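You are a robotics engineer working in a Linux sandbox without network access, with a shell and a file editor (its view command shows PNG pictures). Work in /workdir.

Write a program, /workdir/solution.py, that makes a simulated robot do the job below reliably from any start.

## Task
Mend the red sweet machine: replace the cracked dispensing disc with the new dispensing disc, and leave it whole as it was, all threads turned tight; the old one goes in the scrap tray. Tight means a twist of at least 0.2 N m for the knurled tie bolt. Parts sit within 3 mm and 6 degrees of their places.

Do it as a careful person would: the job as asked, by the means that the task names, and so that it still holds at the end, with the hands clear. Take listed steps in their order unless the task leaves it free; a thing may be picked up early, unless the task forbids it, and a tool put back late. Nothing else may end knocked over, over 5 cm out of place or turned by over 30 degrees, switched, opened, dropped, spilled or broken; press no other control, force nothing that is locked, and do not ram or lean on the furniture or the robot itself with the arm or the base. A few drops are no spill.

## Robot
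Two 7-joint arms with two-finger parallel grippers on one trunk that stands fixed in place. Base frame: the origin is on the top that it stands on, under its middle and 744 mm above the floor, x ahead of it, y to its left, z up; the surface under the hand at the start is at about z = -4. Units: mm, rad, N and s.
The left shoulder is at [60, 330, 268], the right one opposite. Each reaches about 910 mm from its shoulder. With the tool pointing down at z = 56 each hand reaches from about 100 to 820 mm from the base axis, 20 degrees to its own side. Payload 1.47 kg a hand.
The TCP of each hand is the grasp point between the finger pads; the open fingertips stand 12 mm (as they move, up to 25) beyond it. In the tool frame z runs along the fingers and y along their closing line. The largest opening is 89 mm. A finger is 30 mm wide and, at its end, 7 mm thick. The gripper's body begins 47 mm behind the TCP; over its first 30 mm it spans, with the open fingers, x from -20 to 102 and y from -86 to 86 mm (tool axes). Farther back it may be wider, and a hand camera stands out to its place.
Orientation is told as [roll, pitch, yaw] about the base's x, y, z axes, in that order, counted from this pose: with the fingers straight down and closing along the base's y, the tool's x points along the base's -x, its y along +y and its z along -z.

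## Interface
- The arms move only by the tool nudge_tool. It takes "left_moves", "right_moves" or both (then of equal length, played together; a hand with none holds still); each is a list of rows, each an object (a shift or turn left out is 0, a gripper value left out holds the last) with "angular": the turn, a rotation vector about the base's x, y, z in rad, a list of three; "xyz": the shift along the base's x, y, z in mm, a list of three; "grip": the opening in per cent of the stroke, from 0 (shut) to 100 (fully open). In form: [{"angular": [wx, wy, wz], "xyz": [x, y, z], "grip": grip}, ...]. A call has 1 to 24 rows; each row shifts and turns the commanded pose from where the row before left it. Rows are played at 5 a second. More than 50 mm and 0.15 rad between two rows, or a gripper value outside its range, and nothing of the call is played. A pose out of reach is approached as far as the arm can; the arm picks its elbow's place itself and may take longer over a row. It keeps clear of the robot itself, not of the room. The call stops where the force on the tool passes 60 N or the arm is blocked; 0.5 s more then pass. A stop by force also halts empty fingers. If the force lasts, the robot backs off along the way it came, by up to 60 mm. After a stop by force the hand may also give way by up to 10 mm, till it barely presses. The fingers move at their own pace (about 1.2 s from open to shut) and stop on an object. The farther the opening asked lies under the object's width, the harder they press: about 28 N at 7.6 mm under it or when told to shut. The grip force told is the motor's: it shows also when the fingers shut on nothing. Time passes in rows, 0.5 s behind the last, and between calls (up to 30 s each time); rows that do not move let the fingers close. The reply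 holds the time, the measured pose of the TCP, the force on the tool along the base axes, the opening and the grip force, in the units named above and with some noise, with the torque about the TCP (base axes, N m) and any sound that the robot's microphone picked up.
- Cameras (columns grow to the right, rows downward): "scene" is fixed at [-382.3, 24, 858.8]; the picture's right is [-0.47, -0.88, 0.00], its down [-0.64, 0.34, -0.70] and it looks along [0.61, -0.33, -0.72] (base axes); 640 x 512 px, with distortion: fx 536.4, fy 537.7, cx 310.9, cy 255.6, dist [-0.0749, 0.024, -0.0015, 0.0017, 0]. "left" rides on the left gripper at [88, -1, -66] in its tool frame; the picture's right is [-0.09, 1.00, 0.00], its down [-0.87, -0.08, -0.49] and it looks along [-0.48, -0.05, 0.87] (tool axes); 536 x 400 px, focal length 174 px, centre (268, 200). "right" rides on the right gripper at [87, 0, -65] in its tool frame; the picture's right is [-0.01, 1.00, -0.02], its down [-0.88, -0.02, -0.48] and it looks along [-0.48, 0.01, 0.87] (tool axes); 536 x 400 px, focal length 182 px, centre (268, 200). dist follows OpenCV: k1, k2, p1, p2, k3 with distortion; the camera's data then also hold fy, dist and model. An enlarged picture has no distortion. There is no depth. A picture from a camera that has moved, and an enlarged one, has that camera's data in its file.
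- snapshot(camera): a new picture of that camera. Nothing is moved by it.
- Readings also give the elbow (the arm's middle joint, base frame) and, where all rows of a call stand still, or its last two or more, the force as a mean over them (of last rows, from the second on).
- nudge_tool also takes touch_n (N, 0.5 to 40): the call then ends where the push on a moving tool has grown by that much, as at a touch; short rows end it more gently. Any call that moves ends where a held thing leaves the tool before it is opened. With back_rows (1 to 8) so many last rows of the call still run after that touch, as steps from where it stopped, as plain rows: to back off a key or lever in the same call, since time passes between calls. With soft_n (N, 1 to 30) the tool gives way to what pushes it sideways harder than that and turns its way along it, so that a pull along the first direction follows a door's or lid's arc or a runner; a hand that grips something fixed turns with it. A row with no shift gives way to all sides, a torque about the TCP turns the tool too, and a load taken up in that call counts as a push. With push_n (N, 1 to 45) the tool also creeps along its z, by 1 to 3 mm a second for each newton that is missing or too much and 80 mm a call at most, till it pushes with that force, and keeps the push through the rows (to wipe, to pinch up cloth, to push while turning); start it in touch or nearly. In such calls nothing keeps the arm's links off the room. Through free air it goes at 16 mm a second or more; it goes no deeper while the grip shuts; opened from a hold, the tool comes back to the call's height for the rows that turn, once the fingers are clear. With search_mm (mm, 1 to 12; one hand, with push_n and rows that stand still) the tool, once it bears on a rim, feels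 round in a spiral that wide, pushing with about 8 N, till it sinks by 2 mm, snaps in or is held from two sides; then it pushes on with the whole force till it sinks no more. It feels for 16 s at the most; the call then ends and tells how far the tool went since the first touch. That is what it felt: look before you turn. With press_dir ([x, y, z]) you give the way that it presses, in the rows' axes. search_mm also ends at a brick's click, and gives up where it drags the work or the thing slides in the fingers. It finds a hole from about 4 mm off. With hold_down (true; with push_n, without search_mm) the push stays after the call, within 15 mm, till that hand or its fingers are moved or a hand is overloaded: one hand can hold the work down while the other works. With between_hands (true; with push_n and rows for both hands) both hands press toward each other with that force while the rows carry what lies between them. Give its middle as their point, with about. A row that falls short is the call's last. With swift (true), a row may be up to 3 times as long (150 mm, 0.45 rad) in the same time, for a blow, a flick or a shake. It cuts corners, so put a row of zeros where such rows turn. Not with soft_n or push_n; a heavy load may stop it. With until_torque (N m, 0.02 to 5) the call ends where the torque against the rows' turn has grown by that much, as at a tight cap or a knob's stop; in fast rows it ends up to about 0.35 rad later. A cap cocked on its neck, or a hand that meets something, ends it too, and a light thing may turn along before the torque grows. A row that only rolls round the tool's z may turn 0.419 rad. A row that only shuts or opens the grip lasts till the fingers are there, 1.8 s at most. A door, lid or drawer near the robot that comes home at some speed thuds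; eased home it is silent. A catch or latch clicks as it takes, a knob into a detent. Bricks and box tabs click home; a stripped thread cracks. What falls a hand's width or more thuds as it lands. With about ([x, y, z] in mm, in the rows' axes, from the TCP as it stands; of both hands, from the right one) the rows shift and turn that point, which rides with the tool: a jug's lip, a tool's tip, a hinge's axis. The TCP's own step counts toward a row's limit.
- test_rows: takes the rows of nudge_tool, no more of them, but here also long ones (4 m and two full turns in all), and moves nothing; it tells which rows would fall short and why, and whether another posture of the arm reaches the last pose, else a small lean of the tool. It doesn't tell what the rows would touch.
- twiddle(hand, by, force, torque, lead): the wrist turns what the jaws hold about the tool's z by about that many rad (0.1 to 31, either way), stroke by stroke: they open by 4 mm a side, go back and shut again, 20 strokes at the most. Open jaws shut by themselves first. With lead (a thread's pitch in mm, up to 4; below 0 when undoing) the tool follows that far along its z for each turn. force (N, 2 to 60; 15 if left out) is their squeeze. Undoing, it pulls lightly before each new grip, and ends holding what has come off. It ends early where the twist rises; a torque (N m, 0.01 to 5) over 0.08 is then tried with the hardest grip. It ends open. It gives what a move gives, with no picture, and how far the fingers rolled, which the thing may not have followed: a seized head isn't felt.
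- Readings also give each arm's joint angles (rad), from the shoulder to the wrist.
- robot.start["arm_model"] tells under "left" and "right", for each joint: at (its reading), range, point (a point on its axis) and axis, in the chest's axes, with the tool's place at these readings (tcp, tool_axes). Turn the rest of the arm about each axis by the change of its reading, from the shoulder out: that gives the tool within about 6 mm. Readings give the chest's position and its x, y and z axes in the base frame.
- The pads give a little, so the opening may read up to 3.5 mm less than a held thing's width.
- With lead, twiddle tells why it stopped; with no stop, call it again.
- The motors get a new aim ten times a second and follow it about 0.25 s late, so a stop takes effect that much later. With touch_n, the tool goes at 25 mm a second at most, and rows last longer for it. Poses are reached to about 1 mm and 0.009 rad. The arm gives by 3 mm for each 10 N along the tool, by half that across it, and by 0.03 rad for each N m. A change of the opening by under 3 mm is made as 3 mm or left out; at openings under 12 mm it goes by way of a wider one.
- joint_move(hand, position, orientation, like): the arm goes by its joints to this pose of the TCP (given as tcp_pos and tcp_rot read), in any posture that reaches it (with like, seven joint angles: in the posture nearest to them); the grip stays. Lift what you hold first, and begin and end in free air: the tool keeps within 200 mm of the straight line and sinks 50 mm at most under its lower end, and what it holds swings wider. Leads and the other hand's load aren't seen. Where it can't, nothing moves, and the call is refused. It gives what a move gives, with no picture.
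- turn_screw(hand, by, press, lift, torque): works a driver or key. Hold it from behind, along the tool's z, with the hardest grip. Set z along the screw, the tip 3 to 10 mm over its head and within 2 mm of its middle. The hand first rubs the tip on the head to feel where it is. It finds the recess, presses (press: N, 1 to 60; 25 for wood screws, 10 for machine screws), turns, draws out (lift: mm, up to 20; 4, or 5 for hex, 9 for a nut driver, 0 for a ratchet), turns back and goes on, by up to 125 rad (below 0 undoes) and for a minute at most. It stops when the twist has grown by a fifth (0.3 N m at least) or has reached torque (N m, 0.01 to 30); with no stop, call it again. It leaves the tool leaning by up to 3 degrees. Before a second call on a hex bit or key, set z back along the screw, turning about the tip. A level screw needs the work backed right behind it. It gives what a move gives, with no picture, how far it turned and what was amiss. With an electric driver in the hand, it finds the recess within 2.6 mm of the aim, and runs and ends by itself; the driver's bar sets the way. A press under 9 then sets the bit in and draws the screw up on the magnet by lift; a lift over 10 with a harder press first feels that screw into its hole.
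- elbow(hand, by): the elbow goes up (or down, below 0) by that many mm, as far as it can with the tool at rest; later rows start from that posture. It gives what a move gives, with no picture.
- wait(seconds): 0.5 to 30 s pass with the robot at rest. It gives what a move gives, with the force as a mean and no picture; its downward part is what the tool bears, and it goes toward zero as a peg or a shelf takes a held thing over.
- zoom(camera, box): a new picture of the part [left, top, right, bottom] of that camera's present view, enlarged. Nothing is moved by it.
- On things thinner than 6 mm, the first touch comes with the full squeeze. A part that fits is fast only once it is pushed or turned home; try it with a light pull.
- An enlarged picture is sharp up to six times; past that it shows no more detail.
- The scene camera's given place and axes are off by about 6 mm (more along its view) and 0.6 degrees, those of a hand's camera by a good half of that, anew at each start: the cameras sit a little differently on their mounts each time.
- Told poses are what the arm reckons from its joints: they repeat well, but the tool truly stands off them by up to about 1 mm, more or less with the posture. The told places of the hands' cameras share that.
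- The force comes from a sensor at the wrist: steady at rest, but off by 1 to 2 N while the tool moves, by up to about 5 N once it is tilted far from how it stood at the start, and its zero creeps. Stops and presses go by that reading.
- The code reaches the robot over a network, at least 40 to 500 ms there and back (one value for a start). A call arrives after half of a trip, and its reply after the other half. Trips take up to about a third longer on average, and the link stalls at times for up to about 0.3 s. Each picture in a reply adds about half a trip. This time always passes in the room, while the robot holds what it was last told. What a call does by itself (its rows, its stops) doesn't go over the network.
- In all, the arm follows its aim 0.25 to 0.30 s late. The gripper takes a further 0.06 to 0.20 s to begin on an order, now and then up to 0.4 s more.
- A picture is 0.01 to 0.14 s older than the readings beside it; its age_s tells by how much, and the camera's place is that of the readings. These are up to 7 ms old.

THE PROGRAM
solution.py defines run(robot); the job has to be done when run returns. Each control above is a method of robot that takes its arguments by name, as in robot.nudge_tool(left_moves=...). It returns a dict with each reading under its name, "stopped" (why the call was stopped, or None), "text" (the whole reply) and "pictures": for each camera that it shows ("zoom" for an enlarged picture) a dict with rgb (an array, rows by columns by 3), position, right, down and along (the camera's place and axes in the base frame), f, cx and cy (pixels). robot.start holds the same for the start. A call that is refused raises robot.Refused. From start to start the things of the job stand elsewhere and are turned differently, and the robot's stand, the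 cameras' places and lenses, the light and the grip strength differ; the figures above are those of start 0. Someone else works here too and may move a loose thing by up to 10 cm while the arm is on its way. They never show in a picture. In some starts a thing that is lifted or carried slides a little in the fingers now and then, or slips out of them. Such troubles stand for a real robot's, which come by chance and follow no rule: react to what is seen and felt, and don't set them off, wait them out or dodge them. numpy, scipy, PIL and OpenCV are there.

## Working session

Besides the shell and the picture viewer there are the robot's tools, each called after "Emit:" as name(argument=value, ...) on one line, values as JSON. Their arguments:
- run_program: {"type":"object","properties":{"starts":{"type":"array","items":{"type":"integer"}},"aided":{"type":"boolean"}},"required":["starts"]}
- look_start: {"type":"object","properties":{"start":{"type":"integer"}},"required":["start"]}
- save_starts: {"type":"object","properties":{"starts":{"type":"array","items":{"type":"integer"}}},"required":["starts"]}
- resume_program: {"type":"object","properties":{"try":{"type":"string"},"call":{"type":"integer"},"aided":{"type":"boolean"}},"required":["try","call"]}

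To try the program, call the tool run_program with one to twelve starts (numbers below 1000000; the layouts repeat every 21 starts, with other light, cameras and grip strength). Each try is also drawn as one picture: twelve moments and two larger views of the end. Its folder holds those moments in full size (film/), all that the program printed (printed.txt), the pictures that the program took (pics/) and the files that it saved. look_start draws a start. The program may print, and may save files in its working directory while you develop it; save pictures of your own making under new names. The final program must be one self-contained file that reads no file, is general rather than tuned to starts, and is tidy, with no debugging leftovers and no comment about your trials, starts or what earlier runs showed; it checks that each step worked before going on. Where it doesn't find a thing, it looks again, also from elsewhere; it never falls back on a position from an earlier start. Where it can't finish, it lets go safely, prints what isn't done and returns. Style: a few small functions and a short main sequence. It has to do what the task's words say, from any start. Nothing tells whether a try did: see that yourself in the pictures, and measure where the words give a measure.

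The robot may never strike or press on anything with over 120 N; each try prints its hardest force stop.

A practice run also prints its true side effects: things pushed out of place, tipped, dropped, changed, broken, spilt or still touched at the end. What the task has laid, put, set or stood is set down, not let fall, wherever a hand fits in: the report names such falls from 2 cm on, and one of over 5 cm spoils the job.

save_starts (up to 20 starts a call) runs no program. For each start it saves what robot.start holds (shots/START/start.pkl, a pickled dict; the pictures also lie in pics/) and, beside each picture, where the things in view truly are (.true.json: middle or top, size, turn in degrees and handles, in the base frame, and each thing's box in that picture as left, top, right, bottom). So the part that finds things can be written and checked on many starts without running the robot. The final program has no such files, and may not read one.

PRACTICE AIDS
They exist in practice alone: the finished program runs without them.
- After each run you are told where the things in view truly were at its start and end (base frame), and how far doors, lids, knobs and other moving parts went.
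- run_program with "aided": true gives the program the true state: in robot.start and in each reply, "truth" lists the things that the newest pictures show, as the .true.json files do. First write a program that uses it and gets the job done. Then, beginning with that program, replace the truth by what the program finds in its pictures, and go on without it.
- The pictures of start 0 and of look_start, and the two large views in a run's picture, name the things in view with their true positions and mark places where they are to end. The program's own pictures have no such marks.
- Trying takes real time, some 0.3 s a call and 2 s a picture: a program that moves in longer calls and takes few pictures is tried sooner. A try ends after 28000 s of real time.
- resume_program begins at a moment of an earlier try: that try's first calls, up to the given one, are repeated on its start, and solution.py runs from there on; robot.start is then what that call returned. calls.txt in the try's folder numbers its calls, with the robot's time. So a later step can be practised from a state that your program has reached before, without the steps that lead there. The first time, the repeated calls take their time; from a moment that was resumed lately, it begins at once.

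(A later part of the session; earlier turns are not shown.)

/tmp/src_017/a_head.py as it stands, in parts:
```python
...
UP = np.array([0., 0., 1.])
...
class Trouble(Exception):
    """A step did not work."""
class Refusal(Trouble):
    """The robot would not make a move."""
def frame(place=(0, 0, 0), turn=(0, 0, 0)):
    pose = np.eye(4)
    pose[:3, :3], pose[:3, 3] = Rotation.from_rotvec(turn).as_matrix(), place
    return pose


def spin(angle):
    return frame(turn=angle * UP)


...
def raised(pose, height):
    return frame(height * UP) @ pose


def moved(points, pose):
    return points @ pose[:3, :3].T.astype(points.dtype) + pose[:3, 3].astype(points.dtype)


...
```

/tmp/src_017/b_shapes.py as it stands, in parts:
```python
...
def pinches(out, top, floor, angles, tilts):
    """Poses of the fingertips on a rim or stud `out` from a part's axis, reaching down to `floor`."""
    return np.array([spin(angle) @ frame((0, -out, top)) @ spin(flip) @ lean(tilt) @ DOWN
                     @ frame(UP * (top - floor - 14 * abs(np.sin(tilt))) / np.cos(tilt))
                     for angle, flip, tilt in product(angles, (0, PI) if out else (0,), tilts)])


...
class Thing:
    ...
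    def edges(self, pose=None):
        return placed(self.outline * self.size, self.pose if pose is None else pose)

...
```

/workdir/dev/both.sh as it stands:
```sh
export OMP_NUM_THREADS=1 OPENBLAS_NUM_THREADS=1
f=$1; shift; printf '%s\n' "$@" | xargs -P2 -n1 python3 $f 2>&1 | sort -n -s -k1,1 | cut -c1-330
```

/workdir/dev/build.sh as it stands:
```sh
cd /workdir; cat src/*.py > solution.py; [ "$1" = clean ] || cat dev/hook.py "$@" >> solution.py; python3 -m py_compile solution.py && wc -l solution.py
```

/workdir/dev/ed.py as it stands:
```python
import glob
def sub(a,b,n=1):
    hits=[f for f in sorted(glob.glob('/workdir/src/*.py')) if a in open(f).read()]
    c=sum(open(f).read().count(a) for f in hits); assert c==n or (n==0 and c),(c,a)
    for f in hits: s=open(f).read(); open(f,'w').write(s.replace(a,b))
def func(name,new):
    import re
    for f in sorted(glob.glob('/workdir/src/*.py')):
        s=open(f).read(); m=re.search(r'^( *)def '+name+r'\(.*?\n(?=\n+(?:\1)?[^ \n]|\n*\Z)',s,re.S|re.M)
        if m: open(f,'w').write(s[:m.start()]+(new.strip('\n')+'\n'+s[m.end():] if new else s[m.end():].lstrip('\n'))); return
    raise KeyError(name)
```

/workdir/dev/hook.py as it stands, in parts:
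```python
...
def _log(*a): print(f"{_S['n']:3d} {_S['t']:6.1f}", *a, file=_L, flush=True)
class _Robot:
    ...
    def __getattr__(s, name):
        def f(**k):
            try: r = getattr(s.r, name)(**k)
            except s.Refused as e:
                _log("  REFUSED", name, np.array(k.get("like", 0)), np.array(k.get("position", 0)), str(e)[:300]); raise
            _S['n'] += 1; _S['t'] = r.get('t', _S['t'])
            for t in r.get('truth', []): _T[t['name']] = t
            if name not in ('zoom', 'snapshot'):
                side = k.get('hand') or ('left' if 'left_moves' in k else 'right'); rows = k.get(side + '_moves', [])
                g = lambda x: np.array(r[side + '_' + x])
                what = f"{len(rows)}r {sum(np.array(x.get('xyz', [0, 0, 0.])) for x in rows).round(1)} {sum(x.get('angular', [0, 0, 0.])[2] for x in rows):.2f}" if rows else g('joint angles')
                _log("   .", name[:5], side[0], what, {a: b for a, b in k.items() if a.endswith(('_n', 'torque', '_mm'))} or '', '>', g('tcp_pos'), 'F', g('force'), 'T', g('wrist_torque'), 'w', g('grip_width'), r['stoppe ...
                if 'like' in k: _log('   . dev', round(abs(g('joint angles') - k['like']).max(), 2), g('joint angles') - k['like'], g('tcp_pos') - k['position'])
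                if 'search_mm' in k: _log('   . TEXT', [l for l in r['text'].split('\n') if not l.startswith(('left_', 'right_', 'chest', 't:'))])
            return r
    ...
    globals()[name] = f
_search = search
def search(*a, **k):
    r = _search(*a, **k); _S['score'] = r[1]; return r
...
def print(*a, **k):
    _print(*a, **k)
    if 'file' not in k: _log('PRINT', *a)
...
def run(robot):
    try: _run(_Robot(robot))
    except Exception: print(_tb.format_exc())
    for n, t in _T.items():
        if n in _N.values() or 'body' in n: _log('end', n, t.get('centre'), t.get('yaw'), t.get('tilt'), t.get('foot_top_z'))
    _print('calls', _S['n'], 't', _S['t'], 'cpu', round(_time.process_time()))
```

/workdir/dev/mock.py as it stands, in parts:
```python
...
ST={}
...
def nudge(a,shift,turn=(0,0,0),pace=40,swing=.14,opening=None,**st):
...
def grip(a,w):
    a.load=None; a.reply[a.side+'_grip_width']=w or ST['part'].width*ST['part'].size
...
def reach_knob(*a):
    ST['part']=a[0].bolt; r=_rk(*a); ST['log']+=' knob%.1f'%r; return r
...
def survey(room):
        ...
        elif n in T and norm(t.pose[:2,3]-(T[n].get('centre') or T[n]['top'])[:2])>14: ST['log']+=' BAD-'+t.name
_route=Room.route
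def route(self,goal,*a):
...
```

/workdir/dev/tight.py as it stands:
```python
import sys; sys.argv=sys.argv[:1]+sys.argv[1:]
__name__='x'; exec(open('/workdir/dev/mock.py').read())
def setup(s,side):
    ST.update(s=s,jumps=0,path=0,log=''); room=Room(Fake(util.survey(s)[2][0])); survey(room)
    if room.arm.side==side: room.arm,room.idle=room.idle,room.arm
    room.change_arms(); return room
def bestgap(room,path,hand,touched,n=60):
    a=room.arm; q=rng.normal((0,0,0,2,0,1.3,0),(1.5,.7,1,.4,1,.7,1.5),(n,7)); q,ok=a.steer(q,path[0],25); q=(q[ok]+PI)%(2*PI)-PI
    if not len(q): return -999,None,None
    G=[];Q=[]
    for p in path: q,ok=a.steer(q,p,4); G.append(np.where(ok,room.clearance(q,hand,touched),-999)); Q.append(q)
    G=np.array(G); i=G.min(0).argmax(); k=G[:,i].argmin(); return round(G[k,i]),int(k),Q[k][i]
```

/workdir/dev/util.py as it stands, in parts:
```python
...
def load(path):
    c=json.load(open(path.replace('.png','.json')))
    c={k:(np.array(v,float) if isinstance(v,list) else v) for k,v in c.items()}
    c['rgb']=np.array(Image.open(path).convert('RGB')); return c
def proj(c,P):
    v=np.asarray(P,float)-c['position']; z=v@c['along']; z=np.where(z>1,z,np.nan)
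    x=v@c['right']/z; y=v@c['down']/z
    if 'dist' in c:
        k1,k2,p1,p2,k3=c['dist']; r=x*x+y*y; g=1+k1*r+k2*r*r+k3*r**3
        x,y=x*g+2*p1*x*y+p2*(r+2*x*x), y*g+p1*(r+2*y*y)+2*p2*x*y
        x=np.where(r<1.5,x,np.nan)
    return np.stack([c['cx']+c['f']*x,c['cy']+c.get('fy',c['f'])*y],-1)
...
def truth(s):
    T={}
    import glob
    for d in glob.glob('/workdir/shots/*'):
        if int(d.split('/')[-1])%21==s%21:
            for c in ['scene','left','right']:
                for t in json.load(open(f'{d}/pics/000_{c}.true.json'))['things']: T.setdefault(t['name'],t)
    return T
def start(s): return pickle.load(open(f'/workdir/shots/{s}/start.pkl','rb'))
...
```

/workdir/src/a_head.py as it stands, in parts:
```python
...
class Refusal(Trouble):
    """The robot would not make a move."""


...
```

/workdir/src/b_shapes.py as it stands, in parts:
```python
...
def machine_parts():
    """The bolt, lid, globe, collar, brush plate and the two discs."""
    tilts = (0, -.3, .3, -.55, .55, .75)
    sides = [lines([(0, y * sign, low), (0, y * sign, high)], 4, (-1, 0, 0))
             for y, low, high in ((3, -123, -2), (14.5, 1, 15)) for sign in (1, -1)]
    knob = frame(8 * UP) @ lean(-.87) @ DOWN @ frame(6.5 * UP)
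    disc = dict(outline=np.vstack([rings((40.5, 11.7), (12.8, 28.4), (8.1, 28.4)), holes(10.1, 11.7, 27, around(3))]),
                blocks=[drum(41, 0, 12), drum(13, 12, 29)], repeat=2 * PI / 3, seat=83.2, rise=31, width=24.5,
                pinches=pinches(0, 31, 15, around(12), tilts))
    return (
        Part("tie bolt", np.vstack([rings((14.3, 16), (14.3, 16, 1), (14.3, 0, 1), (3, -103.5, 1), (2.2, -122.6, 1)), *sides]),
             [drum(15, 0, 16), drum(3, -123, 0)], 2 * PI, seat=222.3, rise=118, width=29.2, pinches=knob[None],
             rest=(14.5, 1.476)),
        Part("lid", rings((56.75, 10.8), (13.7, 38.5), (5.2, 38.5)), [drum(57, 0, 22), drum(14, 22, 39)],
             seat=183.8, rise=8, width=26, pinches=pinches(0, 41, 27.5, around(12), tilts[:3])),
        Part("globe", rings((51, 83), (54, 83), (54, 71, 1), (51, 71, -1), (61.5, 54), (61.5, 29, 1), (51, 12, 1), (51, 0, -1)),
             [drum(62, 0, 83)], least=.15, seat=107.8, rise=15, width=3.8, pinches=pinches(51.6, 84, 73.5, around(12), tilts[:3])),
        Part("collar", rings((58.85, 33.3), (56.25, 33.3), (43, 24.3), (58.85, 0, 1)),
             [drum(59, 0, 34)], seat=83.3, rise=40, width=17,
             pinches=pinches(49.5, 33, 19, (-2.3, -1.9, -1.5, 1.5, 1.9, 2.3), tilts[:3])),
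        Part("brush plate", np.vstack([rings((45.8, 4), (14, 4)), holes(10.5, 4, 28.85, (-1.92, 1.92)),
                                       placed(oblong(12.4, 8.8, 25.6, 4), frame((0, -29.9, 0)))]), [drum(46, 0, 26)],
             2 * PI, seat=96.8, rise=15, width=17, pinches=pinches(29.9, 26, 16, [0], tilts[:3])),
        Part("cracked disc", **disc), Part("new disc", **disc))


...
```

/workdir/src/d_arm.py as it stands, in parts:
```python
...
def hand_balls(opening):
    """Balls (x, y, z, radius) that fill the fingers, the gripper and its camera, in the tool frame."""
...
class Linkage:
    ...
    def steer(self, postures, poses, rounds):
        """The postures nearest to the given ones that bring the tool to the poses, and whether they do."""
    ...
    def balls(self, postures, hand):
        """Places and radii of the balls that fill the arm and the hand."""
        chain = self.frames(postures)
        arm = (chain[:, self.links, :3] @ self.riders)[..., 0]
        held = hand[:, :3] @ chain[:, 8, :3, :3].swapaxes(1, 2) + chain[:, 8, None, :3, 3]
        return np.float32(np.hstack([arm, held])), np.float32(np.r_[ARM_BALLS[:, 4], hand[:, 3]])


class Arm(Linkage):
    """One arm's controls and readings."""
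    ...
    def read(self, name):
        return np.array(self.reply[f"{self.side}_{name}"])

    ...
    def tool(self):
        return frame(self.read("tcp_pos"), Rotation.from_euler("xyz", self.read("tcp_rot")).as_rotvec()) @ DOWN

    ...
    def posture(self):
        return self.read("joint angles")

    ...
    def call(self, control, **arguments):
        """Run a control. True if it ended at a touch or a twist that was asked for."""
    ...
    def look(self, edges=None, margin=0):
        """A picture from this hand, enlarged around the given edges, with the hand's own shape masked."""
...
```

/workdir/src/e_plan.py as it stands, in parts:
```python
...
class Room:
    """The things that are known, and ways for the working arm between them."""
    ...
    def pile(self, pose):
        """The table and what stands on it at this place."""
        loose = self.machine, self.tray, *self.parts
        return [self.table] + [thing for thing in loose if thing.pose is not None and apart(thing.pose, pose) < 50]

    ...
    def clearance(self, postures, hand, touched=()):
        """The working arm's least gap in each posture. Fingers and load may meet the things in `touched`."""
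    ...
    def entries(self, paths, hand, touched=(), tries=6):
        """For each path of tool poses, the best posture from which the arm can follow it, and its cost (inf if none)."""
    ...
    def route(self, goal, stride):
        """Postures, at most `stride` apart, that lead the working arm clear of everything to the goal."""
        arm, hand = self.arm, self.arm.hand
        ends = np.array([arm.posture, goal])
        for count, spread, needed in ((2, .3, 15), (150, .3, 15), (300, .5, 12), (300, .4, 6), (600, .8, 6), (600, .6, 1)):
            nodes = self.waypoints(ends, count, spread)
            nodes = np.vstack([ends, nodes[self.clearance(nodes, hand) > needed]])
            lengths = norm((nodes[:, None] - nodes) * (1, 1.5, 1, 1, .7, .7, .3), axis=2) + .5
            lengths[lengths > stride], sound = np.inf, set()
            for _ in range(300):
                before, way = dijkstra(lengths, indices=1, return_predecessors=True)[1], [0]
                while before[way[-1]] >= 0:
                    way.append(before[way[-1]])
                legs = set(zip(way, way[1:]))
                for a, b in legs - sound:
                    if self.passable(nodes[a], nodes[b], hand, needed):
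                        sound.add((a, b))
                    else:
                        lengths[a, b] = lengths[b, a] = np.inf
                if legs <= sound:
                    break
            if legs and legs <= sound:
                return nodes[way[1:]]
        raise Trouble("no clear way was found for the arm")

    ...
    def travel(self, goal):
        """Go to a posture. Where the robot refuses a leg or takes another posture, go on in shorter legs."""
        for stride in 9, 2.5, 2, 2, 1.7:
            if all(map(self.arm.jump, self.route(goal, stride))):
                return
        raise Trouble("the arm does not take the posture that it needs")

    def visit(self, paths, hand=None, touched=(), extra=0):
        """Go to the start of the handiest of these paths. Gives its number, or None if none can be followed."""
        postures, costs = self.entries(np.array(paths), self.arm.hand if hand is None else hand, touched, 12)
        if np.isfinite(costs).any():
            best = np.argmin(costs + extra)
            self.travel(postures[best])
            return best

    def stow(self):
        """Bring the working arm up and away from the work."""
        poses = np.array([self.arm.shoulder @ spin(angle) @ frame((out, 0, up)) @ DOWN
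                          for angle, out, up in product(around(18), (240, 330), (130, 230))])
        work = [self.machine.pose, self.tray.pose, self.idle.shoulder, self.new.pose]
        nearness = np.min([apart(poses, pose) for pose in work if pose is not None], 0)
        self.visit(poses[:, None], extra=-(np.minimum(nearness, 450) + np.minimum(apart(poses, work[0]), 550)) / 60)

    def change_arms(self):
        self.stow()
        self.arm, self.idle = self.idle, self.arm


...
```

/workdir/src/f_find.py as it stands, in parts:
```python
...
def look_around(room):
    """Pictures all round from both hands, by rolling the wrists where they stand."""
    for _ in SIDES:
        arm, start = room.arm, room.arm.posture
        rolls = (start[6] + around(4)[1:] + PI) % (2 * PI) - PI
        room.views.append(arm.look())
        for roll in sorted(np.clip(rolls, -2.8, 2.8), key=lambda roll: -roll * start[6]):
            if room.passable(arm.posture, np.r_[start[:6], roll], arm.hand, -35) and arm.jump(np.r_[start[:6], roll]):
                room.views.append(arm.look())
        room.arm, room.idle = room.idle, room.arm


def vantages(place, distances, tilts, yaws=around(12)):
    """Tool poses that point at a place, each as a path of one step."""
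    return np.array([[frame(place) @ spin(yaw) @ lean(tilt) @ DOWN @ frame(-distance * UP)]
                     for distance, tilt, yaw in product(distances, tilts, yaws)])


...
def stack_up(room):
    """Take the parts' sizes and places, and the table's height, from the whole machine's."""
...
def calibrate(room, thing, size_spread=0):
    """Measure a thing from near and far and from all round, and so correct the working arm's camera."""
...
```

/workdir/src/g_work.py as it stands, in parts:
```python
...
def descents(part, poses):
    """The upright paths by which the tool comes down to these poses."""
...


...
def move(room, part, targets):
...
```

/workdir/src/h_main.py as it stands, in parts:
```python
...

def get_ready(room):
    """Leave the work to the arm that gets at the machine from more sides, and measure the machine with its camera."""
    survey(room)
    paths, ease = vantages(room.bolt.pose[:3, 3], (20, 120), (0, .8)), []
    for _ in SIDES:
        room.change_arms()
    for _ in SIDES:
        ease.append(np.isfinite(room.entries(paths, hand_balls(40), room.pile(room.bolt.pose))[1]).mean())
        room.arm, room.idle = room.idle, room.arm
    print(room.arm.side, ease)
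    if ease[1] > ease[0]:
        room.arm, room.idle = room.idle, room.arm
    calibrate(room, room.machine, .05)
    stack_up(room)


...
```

View /workdir/runs/020_start19/pics/000_scene.png

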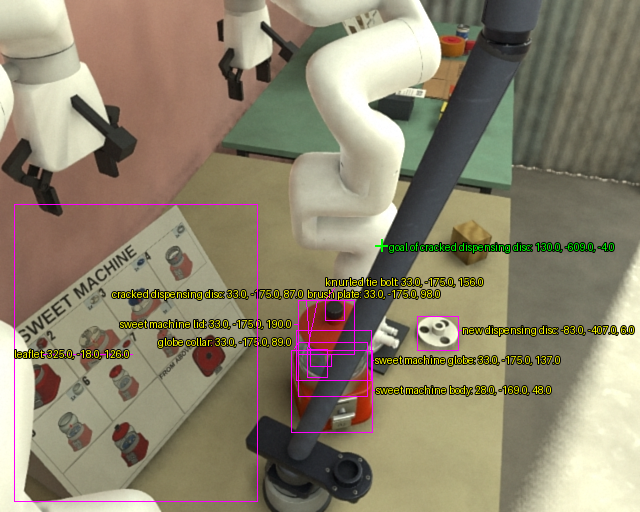

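```bash
cd /workdir; cat > /tmp/a.py <<'E'
exec(open('/workdir/dev/tight.py').read())
c=util.load('runs/020_start19/pics/000_scene.png'); print(c['position'])
B=frame((-135,0,610),(0,-.264,0)); print(util.proj(c,moved(np.array([[0,0,z] for z in (-480,-300,-100,0,100.)]),B)).round().tolist())
room=setup(61,'right')
for t in room.things: print(t.name,None if t.pose is None else t.pose[:3,3],end=';')
print()
for t in room.bolt,room.lid,room.globe,room.collar: t.pose=None
p=room.plate; base=p.pose
for yaw in 0,np.radians(util.truth(61)['brush plate']['yaw']):
    p.pose=base@spin(yaw); print('yaw',yaw)
    for g in p.grasps:
        h=hand_balls(p.opening); gap,k,q=bestgap(room,descents(p,(p.pose@g)[None])[0],h,room.pile(p.pose),300)
        print('  ',round(np.degrees(np.arcsin(g[2,0]))),(p.pose@g)[:3,3],gap,k,q,why(room,q,h,room.pile(p.pose),2), room.entries(descents(p,(p.pose@g)[None]),h,room.pile(p.pose),24)[1])
E
python3 /tmp/a.py | sed 's/  */ /g'
```

```text
[-219.5 359.8 830.7]
[[304.0, 441.0], [339.0, 375.0], [401.0, 259.0], [448.0, 170.0], [513.0, 46.0]]
table [ 179.91 -231.53 -11. ];wall [ 179.91 -231.53 -5. ];leaflet [324.43 -21.09 -9.87];scrap tray [ 128.5 -606.17 -11. ];bolt stand [ -72. -685.77 -11. ];machine [ 28.97 -172.48 -11. ];robot [0. 0. 0.];tie bolt [ 28.97 -172.48 203.66];lid [ 28.97 -172.48 166.49];globe [ 28.97 -172.48 93.1 ];collar [ 28.97 -172.48 69.44];brush plate [ 28.97 -172.48 82.48];cracked disc [ 28.97 -172.48 69.34];new disc [ -90.72 -408.03 -11. ];
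yaw 0
 0 [ 28.97 -201.35 123.12] -30 4 [ 2.24 -1.66 -0.53 3.19 -0.53 1.61 -0.88] [(-30, 'limit', 4), (11, 'own', (24, 6))] [inf]
 -17 [ 23.28 -201.35 125.99] -7 0 [ 2.97 -1.29 -0.38 2.75 -0.47 1.95 -0.34] [(-7, 'limit', 1), (28, 'own', (43, 6))] [inf]
 17 [ 34.67 -201.35 125.99] -27 4 [ 0.87 -1.55 0.39 3.18 0.62 1.71 -2.27] [(-27, 'limit', 4), (-7, 'own', (47, 7))] [inf]
 0 [ 28.97 -201.35 123.12] -30 4 [ 2.25 -1.66 -0.54 3.19 -0.54 1.62 2.28] [(-30, 'limit', 4), (12, 'own', (24, 6))] [inf]
 -17 [ 34.67 -201.35 125.99] -27 4 [ 0.87 -1.55 0.39 3.18 0.62 1.71 0.87] [(-27, 'limit', 4), (-7, 'own', (46, 7))] [inf]
 17 [ 23.28 -201.35 125.99] -6 4 [ 2.84 -1.35 -0.6 3.07 -0.69 1.69 2.8 ] [(-6, 'limit', 4), (30, 'brush plate', 41)] [inf]
yaw -2.4085543677521746
 0 [ 9.65 -151.02 123.12] -1 4 [ 2.58 -1.36 -0.81 3.04 -0.8 1.43 1.77] [(-1, 'limit', 4), (29, 'brush plate', 40)] [5.37]
 -17 [ 13.89 -147.21 125.99] 30 4 [ 0.69 -1.09 0.84 2.89 0.81 1.56 0.15] [(30, 'brush plate', 40), (30, 'limit', 4)] [1.93]
 17 [ 5.42 -154.84 125.99] -12 4 [ 2.85 -1.39 -0.65 3.1 -0.9 1.58 2.11] [(-12, 'limit', 4), (30, 'brush plate', 40)] [inf]
 0 [ 9.65 -151.02 123.12] 0 0 [ 2.78 -1.37 -0.55 2.74 -0.54 1.71 -1.3 ] [(32, 'limit', 1), (37, 'own', (48, 23))] [5.76]
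 -17 [ 5.42 -154.84 125.99] -14 4 [ 2.78 -1.35 -0.59 3.11 -0.86 1.51 -1.08] [(-14, 'limit', 4), (30, 'brush plate', 41)] [inf]
 17 [ 13.89 -147.21 125.99] 24 4 [ 2.51 -1.25 -1.01 2.92 -0.65 1.37 -1.62] [(24, 'limit', 4), (30, 'brush plate', 41)] [2.92]
```

```bash
cd /workdir; cat > /tmp/e.py <<'E'
import sys; sys.path.insert(0,'dev')
from ed import *
sub('raise Trouble("no clear way was found for the arm")','raise Refusal("no clear way was found for the arm")')
sub('raise Trouble("the arm does not take the posture that it needs")','raise Refusal("the arm does not take the posture that it needs")')
sub('"""The robot would not make a move."""','"""A move could not be made."""')
func('visit','''
    def visit(self, paths, hand=None, touched=(), extra=0):
        """Go to the start of the handiest of these paths. Gives its number, or None if none can be reached."""
        postures, costs = self.entries(np.array(paths), self.arm.hand if hand is None else hand, touched, 12)
        while np.isfinite(costs).any():
            best = np.argmin(costs + extra)
            try:
                self.travel(postures[best])
                return best
            except Refusal:
                costs[norm((postures - postures[best])[:, :4], axis=1) < 1] = np.inf
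''')
func('change_arms','''
    def swap(self):
        self.arm, self.idle = self.idle, self.arm

    def change_arms(self):
        self.stow()
        self.swap()
''')
sub('room.arm, room.idle = room.idle, room.arm','room.swap()',0)
func('get_ready','''
def ease(room):
    """From how many sides the working arm gets at the knob, the new disc and the tray."""
    return np.prod([.1 + np.isfinite(room.entries(vantages(raised(thing.pose, 30)[:3, 3], (20, 100), (0, .6)),
                                                  hand_balls(40), room.pile(thing.pose))[1]).mean()
                    for thing in (room.bolt, room.bolt, room.new, room.tray)])


def get_ready(room):
    """Leave the work to the handier arm, and measure the machine with its camera."""
    survey(room)
    room.change_arms()
    first = ease(room)
    room.change_arms()
    if ease(room) < first:
        room.swap()
    calibrate(room, room.machine, .05)
    stack_up(room)
''')
sub('pinches=pinches(29.9, 26, 16, [0], tilts[:3])','pinches=pinches(29.9, 26, 16, [0], tilts[:5])')
E
python3 /tmp/e.py
python3 - <<'E'
s=open('/workdir/dev/mock.py').read()
s=s.replace("_route=Room.route","""_nt=note_turn
def note_turn(room,part,*a):
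    part.pose=frame(part.pose[:3,3])@spin(np.radians({**util.truth(ST['s']),**util.survey(ST['s'])[1]}['brush plate']['yaw'])); _nt(room,part,*a)
_route=Room.route""")
open('/workdir/dev/mock.py','w').write(s)
s=open('/workdir/dev/hook.py').read()
s=s.replace("if 'search_mm' in k:","if 'search_mm' in k or name == 'twiddle':")
s=s.replace("_search = search\n","""_nudge = Arm.nudge
def _nudged(a, shift, turn=(0, 0, 0), **k):
    q, T = a.posture[None], a.tool; r = _nudge(a, shift, turn, **k); room = _S.get('room')
    if norm(turn) < 1:
        for f in np.linspace(0, 1, 5)[1:]:
            P = a.tool; P[:3, 3] = T[:3, 3] * (1 - f) + f * P[:3, 3]; q = a.steer(q, P, 3)[0]
    d = np.ptp(a.balls(np.array([q[0], a.posture]), a.hand)[0][:, :25], axis=0).max()
    g = room.clearance(a.posture[None], hand_balls(30), room.things)[0] if room and room.arm is a and room.wall.pose is not None else 99
    if d > 25 or g < 0: _log(f'DRIFT {d:.0f} gap {g:.0f}', q[0], a.posture)
    return r
Arm.nudge = _nudged
_init = Room.__init__
def _inited(s, r): _init(s, r); _S['room'] = s
Room.__init__ = _inited
_search = search
""")
s=s.replace("if 'like' in k: _log","if 'like' in k and abs(g('joint angles') - k['like']).max() > .1: _log")
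open('/workdir/dev/hook.py','w').write(s)
E
cat > /tmp/r.py <<'E'
def _tz(arm):
    arm.call("wait", seconds=.5, ) ; return arm.read("wrist_torque")[2]
def _probe(arm, bolt, step, n, tag):
    z = _tz(arm); arm.grip(0); T = []
    for _ in range(n):
        arm.nudge(0 * UP, step * UP); T.append(arm.read("wrist_torque")[2] - z)
    arm.grip(bolt.opening); arm.nudge(0 * UP, -step * n * UP, swing=.41); arm.look(bolt.edges())
    _log('PROBE', tag, np.array(T), _T['knurled tie bolt']['yaw'], _T['sweet machine body']['yaw'])
def _tw(arm, bolt, start, **k):
    arm.call("twiddle", hand=arm.side, **k); _log('PROBE tw', k, arm.reply['stopped'], arm.read('grip_width'), arm.posture[6], arm.tool[:3, 3] - start[:3, 3]); arm.look(bolt.edges())
    _log('PROBE yaw', _T['knurled tie bolt']['yaw'], _T['knurled tie bolt']['foot_top_z'], _T['sweet machine body']['yaw'])
def _run(robot):
    room = Room(robot); get_ready(room); arm, bolt = room.arm, room.bolt
    stroke = reach_knob(room, 1); arm.nudge(0 * UP, stroke / 2 * UP, swing=.41); start = arm.tool
    _probe(arm, bolt, .08, 14, 'orig')
    _tw(arm, bolt, start, by=-7, force=25, lead=-1)
    _tw(arm, bolt, start, by=15, force=20, torque=.3, lead=1)
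    _probe(arm, bolt, -.06, 9, 'tighter')
    _probe(arm, bolt, .08, 14, 'loosen')
    _tw(arm, bolt, start, by=15, force=20, torque=.3, lead=1)
    _probe(arm, bolt, .08, 14, 'loosen')
    _probe(arm, bolt, -.08, 22, 'tighten')
E
sed -i "s/side = k.get('hand') or ('left' if 'left_moves' in k else 'right')/side = k.get('hand') or ('left' if 'left_moves' in k else 'right' if 'right_moves' in k or 'room' not in _S else _S['room'].arm.side)/" dev/hook.py
bash dev/both.sh dev/mock.py 43 54 59 61; bash dev/build.sh /tmp/r.py
```

```text
43  NOROUTE cal knob5.8 R:tie-50 R:lid0 R:glo0 R:col0 R:bru0 R:cra0 R:new0 R:bru0 R:col0 R:glo0 R:lid0 R:tie-50 knob-5.8 | jumps 47 rad 52 cpu 26
54  NOROUTE cal knob5.8 R:tie-50 R:lid0 R:glo0 R:col0 R:bru0 R:cra32 R:new0 R:bru0 R:col0 R:glo0 R:lid0 R:tie-50 knob-5.8 | jumps 44 rad 57 cpu 27
59  NO-leaflet cal knob5.8 R:tie-50 R:lid0 R:glo0 R:col0 R:bru0 R:cra17 R:new17 R:bru0 R:col0 R:glo0 R:lid0 R:tie-50 knob-5.8 | jumps 57 rad 68 cpu 30
61  cal knob3.0 R:tie-50 R:lid0 R:glo0 R:col17 R:bru-17 R:cra32 R:new-32 R:bru-17 R:col17 R:glo0 R:lid0 R:tie-50 knob-3.0 | jumps 57 rad 64 cpu 20
1236 solution.py
```

Emit:
run_program(starts=[0,1,3,12], aided=true)

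```text
start 0: the program ran to its end; ended at 83 s after 34 calls; force stops 0; side effects: none; picture: runs/021_start0/film.png
truly, at the start (base frame, mm): sweet machine body middle [177.0, -164.0, 50.0], turned -53.0 degrees; new dispensing disc middle [90.0, -470.0, 9.0], turned 84.0 degrees; brush plate middle [184.0, -159.0, 99.0], turned -53.0 degrees; globe collar middle [184.0, -159.0, 91.0], turned -53.0 degrees; sweet machine globe middle [184.0, -159.0, 137.0], turned -53.0 degrees; sweet machine lid middle [184.0, -159.0, 188.0], turned -53.0 degrees; knurled tie bolt middle [184.0, -159.0, 156.0], turned -53.0 degrees; cracked dispensing disc middle [184.0, -159.0, 88.0], turned -53.0 degrees; gum scrap top [273.0, -561.0, 0.0], turned -74.0 degrees; leaflet middle [461.0, -29.0, 139.0], turned -70.0 degrees; scrap tray middle [273.0, -561.0, 11.0], turned -74.0 degrees
truly, at the end (base frame, mm): sweet machine body middle [177.0, -164.0, 50.0], turned -53.0 degrees; new dispensing disc middle [90.0, -470.0, 9.0], turned 84.0 degrees; brush plate middle [184.0, -159.0, 99.0], turned -53.0 degrees; globe collar middle [184.0, -159.0, 91.0], turned -53.0 degrees; sweet machine globe middle [184.0, -159.0, 137.0], turned -53.0 degrees; sweet machine lid middle [184.0, -159.0, 188.0], turned -53.0 degrees; knurled tie bolt middle [184.0, -159.0, 156.0], turned -53.0 degrees; cracked dispensing disc middle [184.0, -159.0, 88.0], turned -53.0 degrees; gum scrap top [273.0, -561.0, 0.0], turned -74.0 degrees; leaflet middle [461.0, -29.0, 139.0], turned -70.0 degrees
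Traceback (most recent call last):
  File "solution.py", line 1210, in run
    try: _run(_Robot(robot))
         ~~~~^^^^^^^^^^^^^^^
  File "solution.py", line 1228, in _run
    stroke = reach_knob(room, 1); arm.nudge(0 * UP, stroke / 2 * UP, swing=.41); start = arm.tool
  File "solution.py", line 1042, in reach_knob
    arm.glide(raised(pose, 22), opening=bolt.opening)
    ~~~~~~~~~^^^^^^^^^^^^^^^^^^^^^^^^^^^^^^^^^^^^^^^^
  File "solution.py", line 477, in glide
    return self.nudge(pose[:3, 3] - self.tool[:3, 3], turn, **options)
           ~~~~~~~~~~^^^^^^^^^^^^^^^^^^^^^^^^^^^^^^^^^^^^^^^^^^^^^^^^^
  File "solution.py", line 1193, in _nudged
    g = room.clearance(a.posture[None], hand_balls(30), room.things)[0] if room and room.arm is a and room.wall.pose is not None else 99
        ~~~~~~~~~~~~~~^^^^^^^^^^^^^^^^^^^^^^^^^^^^^^^^^^^^^^^^^^^^^^
  File "solution.py", line 551, in clearance
    gaps = [self.distance(centres[:, rest]) - radii[rest], self.distance(centres[:, tips], touched) - radii[tips],
                                                           ~~~~~~~~~~~~~^^^^^^^^^^^^^^^^^^^^^^^^^^^
  File "solution.py", line 540, in distance
    return np.min([thing.distance(points) for thing in self.things
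           ~~~~~~^^^^^^^^^^^^^^^^^^^^^^^^^^^^^^^^^^^^^^^^^^^^^^^^^
ValueError: zero-size array to reduction operation minimum which has no identity

calls 34 t 82.4 cpu 31

start 1: the program ran to its end; ended at 82 s after 32 calls; force stops 0; side effects: none; picture: runs/021_start1/film.png
truly, at the start (base frame, mm): sweet machine body middle [440.0, -162.0, 54.0], turned 131.0 degrees; new dispensing disc middle [291.0, -65.0, 9.0], turned -139.0 degrees; brush plate middle [434.0, -168.0, 108.0], turned 131.0 degrees; globe collar middle [434.0, -168.0, 99.0], turned 131.0 degrees; sweet machine globe middle [434.0, -168.0, 150.0], turned 131.0 degrees; sweet machine lid middle [434.0, -168.0, 206.0], turned 131.0 degrees; knurled tie bolt middle [434.0, -168.0, 170.0], turned 131.0 degrees; cracked dispensing disc middle [434.0, -168.0, 96.0], turned 131.0 degrees; gum scrap top [139.0, 87.0, -2.0], turned 140.0 degrees; bolt stand middle [289.0, 239.0, 25.0], turned 170.0 degrees
truly, at the end (base frame, mm): sweet machine body middle [440.0, -162.0, 54.0], turned 131.0 degrees; new dispensing disc middle [291.0, -65.0, 9.0], turned -139.0 degrees; brush plate middle [434.0, -168.0, 108.0], turned 131.0 degrees; globe collar middle [434.0, -168.0, 99.0], turned 131.0 degrees; sweet machine globe middle [434.0, -168.0, 150.0], turned 131.0 degrees; sweet machine lid middle [434.0, -168.0, 206.0], turned 131.0 degrees; knurled tie bolt middle [434.0, -168.0, 170.0], turned 131.0 degrees; cracked dispensing disc middle [434.0, -168.0, 96.0], turned 131.0 degrees; gum scrap top [139.0, 87.0, -2.0], turned 140.0 degrees
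Traceback (most recent call last):
  File "solution.py", line 1210, in run
    try: _run(_Robot(robot))
         ~~~~^^^^^^^^^^^^^^^
  File "solution.py", line 1228, in _run
    stroke = reach_knob(room, 1); arm.nudge(0 * UP, stroke / 2 * UP, swing=.41); start = arm.tool
  File "solution.py", line 1042, in reach_knob
    arm.glide(raised(pose, 22), opening=bolt.opening)
    ~~~~~~~~~^^^^^^^^^^^^^^^^^^^^^^^^^^^^^^^^^^^^^^^^
  File "solution.py", line 477, in glide
    return self.nudge(pose[:3, 3] - self.tool[:3, 3], turn, **options)
           ~~~~~~~~~~^^^^^^^^^^^^^^^^^^^^^^^^^^^^^^^^^^^^^^^^^^^^^^^^^
  File "solution.py", line 1193, in _nudged
    g = room.clearance(a.posture[None], hand_balls(30), room.things)[0] if room and room.arm is a and room.wall.pose is not None else 99
        ~~~~~~~~~~~~~~^^^^^^^^^^^^^^^^^^^^^^^^^^^^^^^^^^^^^^^^^^^^^^
  File "solution.py", line 551, in clearance
    gaps = [self.distance(centres[:, rest]) - radii[rest], self.distance(centres[:, tips], touched) - radii[tips],
                                                           ~~~~~~~~~~~~~^^^^^^^^^^^^^^^^^^^^^^^^^^^
  File "solution.py", line 540, in distance
    return np.min([thing.distance(points) for thing in self.things
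           ~~~~~~^^^^^^^^^^^^^^^^^^^^^^^^^^^^^^^^^^^^^^^^^^^^^^^^^
ValueError: zero-size array to reduction operation minimum which has no identity

calls 32 t 82.0 cpu 29

start 3: the program ran to its end; ended at 76 s after 33 calls; force stops 0; side effects: none; picture: runs/021_start3/film.png
truly, at the start (base frame, mm): sweet machine body middle [179.0, 169.0, 53.0], turned -137.0 degrees; new dispensing disc middle [27.0, 115.0, 10.0], turned 85.0 degrees; brush plate middle [185.0, 163.0, 105.0], turned -137.0 degrees; globe collar middle [185.0, 163.0, 96.0], turned -137.0 degrees; sweet machine globe middle [185.0, 163.0, 146.0], turned -137.0 degrees; sweet machine lid middle [185.0, 163.0, 200.0], turned -137.0 degrees; knurled tie bolt middle [185.0, 163.0, 165.0], turned -137.0 degrees; cracked dispensing disc middle [185.0, 163.0, 94.0], turned -137.0 degrees; gum scrap top [256.0, -139.0, 0.0], turned -76.0 degrees; scrap tray middle [256.0, -139.0, 12.0], turned -76.0 degrees; leaflet middle [515.0, 525.0, 133.0], turned -89.0 degrees
truly, at the end (base frame, mm): sweet machine body middle [179.0, 169.0, 53.0], turned -137.0 degrees; new dispensing disc middle [27.0, 115.0, 10.0], turned 85.0 degrees; brush plate middle [185.0, 163.0, 105.0], turned -137.0 degrees; globe collar middle [185.0, 163.0, 96.0], turned -137.0 degrees; sweet machine globe middle [185.0, 163.0, 146.0], turned -137.0 degrees; sweet machine lid middle [185.0, 163.0, 200.0], turned -137.0 degrees; knurled tie bolt middle [185.0, 163.0, 165.0], turned -137.0 degrees; cracked dispensing disc middle [185.0, 163.0, 94.0], turned -137.0 degrees; bolt stand middle [88.0, -128.0, 25.0], turned -126.0 degrees; scrap tray middle [256.0, -139.0, 12.0], turned -76.0 degrees
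Traceback (most recent call last):
  File "solution.py", line 1210, in run
    try: _run(_Robot(robot))
         ~~~~^^^^^^^^^^^^^^^
  File "solution.py", line 1228, in _run
    stroke = reach_knob(room, 1); arm.nudge(0 * UP, stroke / 2 * UP, swing=.41); start = arm.tool
  File "solution.py", line 1042, in reach_knob
    arm.glide(raised(pose, 22), opening=bolt.opening)
    ~~~~~~~~~^^^^^^^^^^^^^^^^^^^^^^^^^^^^^^^^^^^^^^^^
  File "solution.py", line 477, in glide
    return self.nudge(pose[:3, 3] - self.tool[:3, 3], turn, **options)
           ~~~~~~~~~~^^^^^^^^^^^^^^^^^^^^^^^^^^^^^^^^^^^^^^^^^^^^^^^^^
  File "solution.py", line 1193, in _nudged
    g = room.clearance(a.posture[None], hand_balls(30), room.things)[0] if room and room.arm is a and room.wall.pose is not None else 99
        ~~~~~~~~~~~~~~^^^^^^^^^^^^^^^^^^^^^^^^^^^^^^^^^^^^^^^^^^^^^^
  File "solution.py", line 551, in clearance
    gaps = [self.distance(centres[:, rest]) - radii[rest], self.distance(centres[:, tips], touched) - radii[tips],
                                                           ~~~~~~~~~~~~~^^^^^^^^^^^^^^^^^^^^^^^^^^^
  File "solution.py", line 540, in distance
    return np.min([thing.distance(points) for thing in self.things
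           ~~~~~~^^^^^^^^^^^^^^^^^^^^^^^^^^^^^^^^^^^^^^^^^^^^^^^^^
ValueError: zero-size array to reduction operation minimum which has no identity

calls 33 t 75.9 cpu 29

start 12: the program ran to its end; ended at 75 s after 33 calls; force stops 0; side effects: none; picture: runs/021_start12/film.png
truly, at the start (base frame, mm): sweet machine body middle [474.0, -196.0, 55.0], turned -13.0 degrees; new dispensing disc middle [643.0, -360.0, 11.0], turned -13.0 degrees; brush plate middle [476.0, -187.0, 109.0], turned -13.0 degrees; globe collar middle [476.0, -187.0, 100.0], turned -13.0 degrees; sweet machine globe middle [476.0, -187.0, 151.0], turned -13.0 degrees; sweet machine lid middle [476.0, -187.0, 207.0], turned -13.0 degrees; knurled tie bolt middle [476.0, -187.0, 171.0], turned -13.0 degrees; cracked dispensing disc middle [476.0, -187.0, 97.0], turned -13.0 degrees; gum scrap top [882.0, -245.0, 0.0], turned -12.0 degrees; leaflet middle [429.0, 101.0, 136.0], turned -6.0 degrees
truly, at the end (base frame, mm): sweet machine body middle [474.0, -196.0, 55.0], turned -13.0 degrees; new dispensing disc middle [643.0, -360.0, 11.0], turned -13.0 degrees; brush plate middle [476.0, -187.0, 109.0], turned -13.0 degrees; globe collar middle [476.0, -187.0, 100.0], turned -13.0 degrees; sweet machine globe middle [476.0, -187.0, 151.0], turned -13.0 degrees; sweet machine lid middle [476.0, -187.0, 207.0], turned -13.0 degrees; knurled tie bolt middle [476.0, -187.0, 171.0], turned -13.0 degrees; cracked dispensing disc middle [476.0, -187.0, 97.0], turned -13.0 degrees; gum scrap top [882.0, -245.0, 0.0], turned -12.0 degrees; leaflet middle [429.0, 101.0, 136.0], turned -6.0 degrees
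Traceback (most recent call last):
  File "solution.py", line 1210, in run
    try: _run(_Robot(robot))
         ~~~~^^^^^^^^^^^^^^^
  File "solution.py", line 1228, in _run
    stroke = reach_knob(room, 1); arm.nudge(0 * UP, stroke / 2 * UP, swing=.41); start = arm.tool
  File "solution.py", line 1042, in reach_knob
    arm.glide(raised(pose, 22), opening=bolt.opening)
    ~~~~~~~~~^^^^^^^^^^^^^^^^^^^^^^^^^^^^^^^^^^^^^^^^
  File "solution.py", line 477, in glide
    return self.nudge(pose[:3, 3] - self.tool[:3, 3], turn, **options)
           ~~~~~~~~~~^^^^^^^^^^^^^^^^^^^^^^^^^^^^^^^^^^^^^^^^^^^^^^^^^
  File "solution.py", line 1193, in _nudged
    g = room.clearance(a.posture[None], hand_balls(30), room.things)[0] if room and room.arm is a and room.wall.pose is not None else 99
        ~~~~~~~~~~~~~~^^^^^^^^^^^^^^^^^^^^^^^^^^^^^^^^^^^^^^^^^^^^^^
  File "solution.py", line 551, in clearance
    gaps = [self.distance(centres[:, rest]) - radii[rest], self.distance(centres[:, tips], touched) - radii[tips],
                                                           ~~~~~~~~~~~~~^^^^^^^^^^^^^^^^^^^^^^^^^^^
  File "solution.py", line 540, in distance
    return np.min([thing.distance(points) for thing in self.things
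           ~~~~~~^^^^^^^^^^^^^^^^^^^^^^^^^^^^^^^^^^^^^^^^^^^^^^^^^
ValueError: zero-size array to reduction operation minimum which has no identity

calls 33 t 74.8 cpu 29
```

```bash
cd /workdir; for d in runs/021_*; do echo $d; grep -E "PROBE|TEXT|DRIFT|REFUS|dev|PRINT" $d/log.txt | sed 's/  */ /g' | cut -c1-330; done
```

```text
runs/021_start0
 6 8.7 . dev 0.14 [-0.14 0. 0.14 -0. 0.01 0. -0.01] [-0.4 0.11 -0.01]
 15 46.2 . dev 0.13 [-0.13 -0.01 0.05 0.01 -0. -0.04 -0.1 ] [ 0.07 0.24 -0.65]
 34 82.4 PRINT Traceback (most recent call last):
runs/021_start1
 32 82.0 PRINT Traceback (most recent call last):
runs/021_start12
 33 74.8 PRINT Traceback (most recent call last):
runs/021_start3
 13 16.9 . dev 0.13 [-0.13 -0. 0.12 0. 0.01 -0. -0.01] [ 0.27 0.02 -0.36]
 17 48.5 . dev 0.1 [-0.1 -0.03 0.04 -0.01 0.04 0.03 -0.07] [0. 0.45 0.1 ]
 33 75.9 PRINT Traceback (most recent call last):
```

```bash
cd /workdir; sed -i "s/hand_balls(30), room.things)\[0\]/hand_balls(30), [t for t in room.things if t.name != 'robot'])[0]/; s/except Exception: print(_tb.format_exc())/except Exception as e: _log('CRASH', _tb.format_exc()); _print('CRASH', repr(e)[:150])/" dev/hook.py; bash dev/build.sh /tmp/r.py
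```

```text
1236 solution.py
```

Emit:
run_program(starts=[0,1,3], aided=true)

```text
start 0: the program ran to its end; ended at 260 s after 140 calls; force stops 0; side effects: the hand isn't clear of gum lid; picture: runs/022_start0/film.png
truly, at the start (base frame, mm): sweet machine body middle [177.0, -164.0, 50.0], turned -53.0 degrees; new dispensing disc middle [90.0, -470.0, 9.0], turned 84.0 degrees; brush plate middle [184.0, -159.0, 99.0], turned -53.0 degrees; globe collar middle [184.0, -159.0, 91.0], turned -53.0 degrees; sweet machine globe middle [184.0, -159.0, 137.0], turned -53.0 degrees; sweet machine lid middle [184.0, -159.0, 188.0], turned -53.0 degrees; knurled tie bolt middle [184.0, -159.0, 156.0], turned -53.0 degrees; cracked dispensing disc middle [184.0, -159.0, 88.0], turned -53.0 degrees; gum scrap top [273.0, -561.0, 0.0], turned -74.0 degrees; leaflet middle [461.0, -29.0, 139.0], turned -70.0 degrees; scrap tray middle [273.0, -561.0, 11.0], turned -74.0 degrees
truly, at the end (base frame, mm): sweet machine body middle [175.0, -163.0, 50.0], turned -53.0 degrees; new dispensing disc middle [90.0, -470.0, 9.0], turned 84.0 degrees; brush plate middle [181.0, -158.0, 99.0], turned -53.0 degrees; globe collar middle [181.0, -158.0, 91.0], turned -53.0 degrees; sweet machine globe middle [181.0, -158.0, 137.0], turned -53.0 degrees; sweet machine lid middle [181.0, -158.0, 188.0], turned -53.0 degrees; knurled tie bolt middle [181.0, -158.0, 155.0], turned -91.0 degrees; cracked dispensing disc middle [181.0, -158.0, 88.0], turned -53.0 degrees; gum scrap top [273.0, -561.0, 0.0], turned -74.0 degrees; leaflet middle [461.0, -29.0, 139.0], turned -70.0 degrees
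calls 140 t 259.8 cpu 33

start 1: the program ran to its end; ended at 283 s after 138 calls; force stops 0; side effects: the hand isn't clear of gum lid; picture: runs/022_start1/film.png
truly, at the start (base frame, mm): sweet machine body middle [440.0, -162.0, 54.0], turned 131.0 degrees; new dispensing disc middle [291.0, -65.0, 9.0], turned -139.0 degrees; brush plate middle [434.0, -168.0, 108.0], turned 131.0 degrees; globe collar middle [434.0, -168.0, 99.0], turned 131.0 degrees; sweet machine globe middle [434.0, -168.0, 150.0], turned 131.0 degrees; sweet machine lid middle [434.0, -168.0, 206.0], turned 131.0 degrees; knurled tie bolt middle [434.0, -168.0, 170.0], turned 131.0 degrees; cracked dispensing disc middle [434.0, -168.0, 96.0], turned 131.0 degrees; gum scrap top [139.0, 87.0, -2.0], turned 140.0 degrees; bolt stand middle [289.0, 239.0, 25.0], turned 170.0 degrees
truly, at the end (base frame, mm): sweet machine body middle [440.0, -162.0, 54.0], turned 131.0 degrees; new dispensing disc middle [291.0, -65.0, 9.0], turned -139.0 degrees; brush plate middle [434.0, -168.0, 108.0], turned 131.0 degrees; globe collar middle [434.0, -168.0, 99.0], turned 131.0 degrees; sweet machine globe middle [434.0, -168.0, 150.0], turned 131.0 degrees; sweet machine lid middle [434.0, -168.0, 206.0], turned 131.0 degrees; knurled tie bolt middle [434.0, -168.0, 170.0], turned 95.0 degrees; cracked dispensing disc middle [434.0, -168.0, 96.0], turned 131.0 degrees; gum scrap top [139.0, 87.0, -2.0], turned 140.0 degrees
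calls 138 t 283.0 cpu 31

start 3: the program ran to its end; ended at 248 s after 139 calls; force stops 0; side effects: the hand isn't clear of gum bolt; picture: runs/022_start3/film.png
truly, at the start (base frame, mm): sweet machine body middle [179.0, 169.0, 53.0], turned -137.0 degrees; new dispensing disc middle [27.0, 115.0, 10.0], turned 85.0 degrees; brush plate middle [185.0, 163.0, 105.0], turned -137.0 degrees; globe collar middle [185.0, 163.0, 96.0], turned -137.0 degrees; sweet machine globe middle [185.0, 163.0, 146.0], turned -137.0 degrees; sweet machine lid middle [185.0, 163.0, 200.0], turned -137.0 degrees; knurled tie bolt middle [185.0, 163.0, 165.0], turned -137.0 degrees; cracked dispensing disc middle [185.0, 163.0, 94.0], turned -137.0 degrees; gum scrap top [256.0, -139.0, 0.0], turned -76.0 degrees; scrap tray middle [256.0, -139.0, 12.0], turned -76.0 degrees; leaflet middle [515.0, 525.0, 133.0], turned -89.0 degrees
truly, at the end (base frame, mm): sweet machine body middle [180.0, 169.0, 53.0], turned -137.0 degrees; new dispensing disc middle [27.0, 115.0, 10.0], turned 85.0 degrees; brush plate middle [185.0, 163.0, 105.0], turned -137.0 degrees; globe collar middle [185.0, 163.0, 96.0], turned -137.0 degrees; sweet machine globe middle [185.0, 163.0, 146.0], turned -137.0 degrees; sweet machine lid middle [185.0, 163.0, 200.0], turned -137.0 degrees; knurled tie bolt middle [185.0, 163.0, 165.0], turned -175.0 degrees; cracked dispensing disc middle [185.0, 163.0, 94.0], turned -137.0 degrees; bolt stand middle [88.0, -128.0, 25.0], turned -126.0 degrees; scrap tray middle [256.0, -139.0, 12.0], turned -76.0 degrees
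calls 139 t 247.7 cpu 31
```

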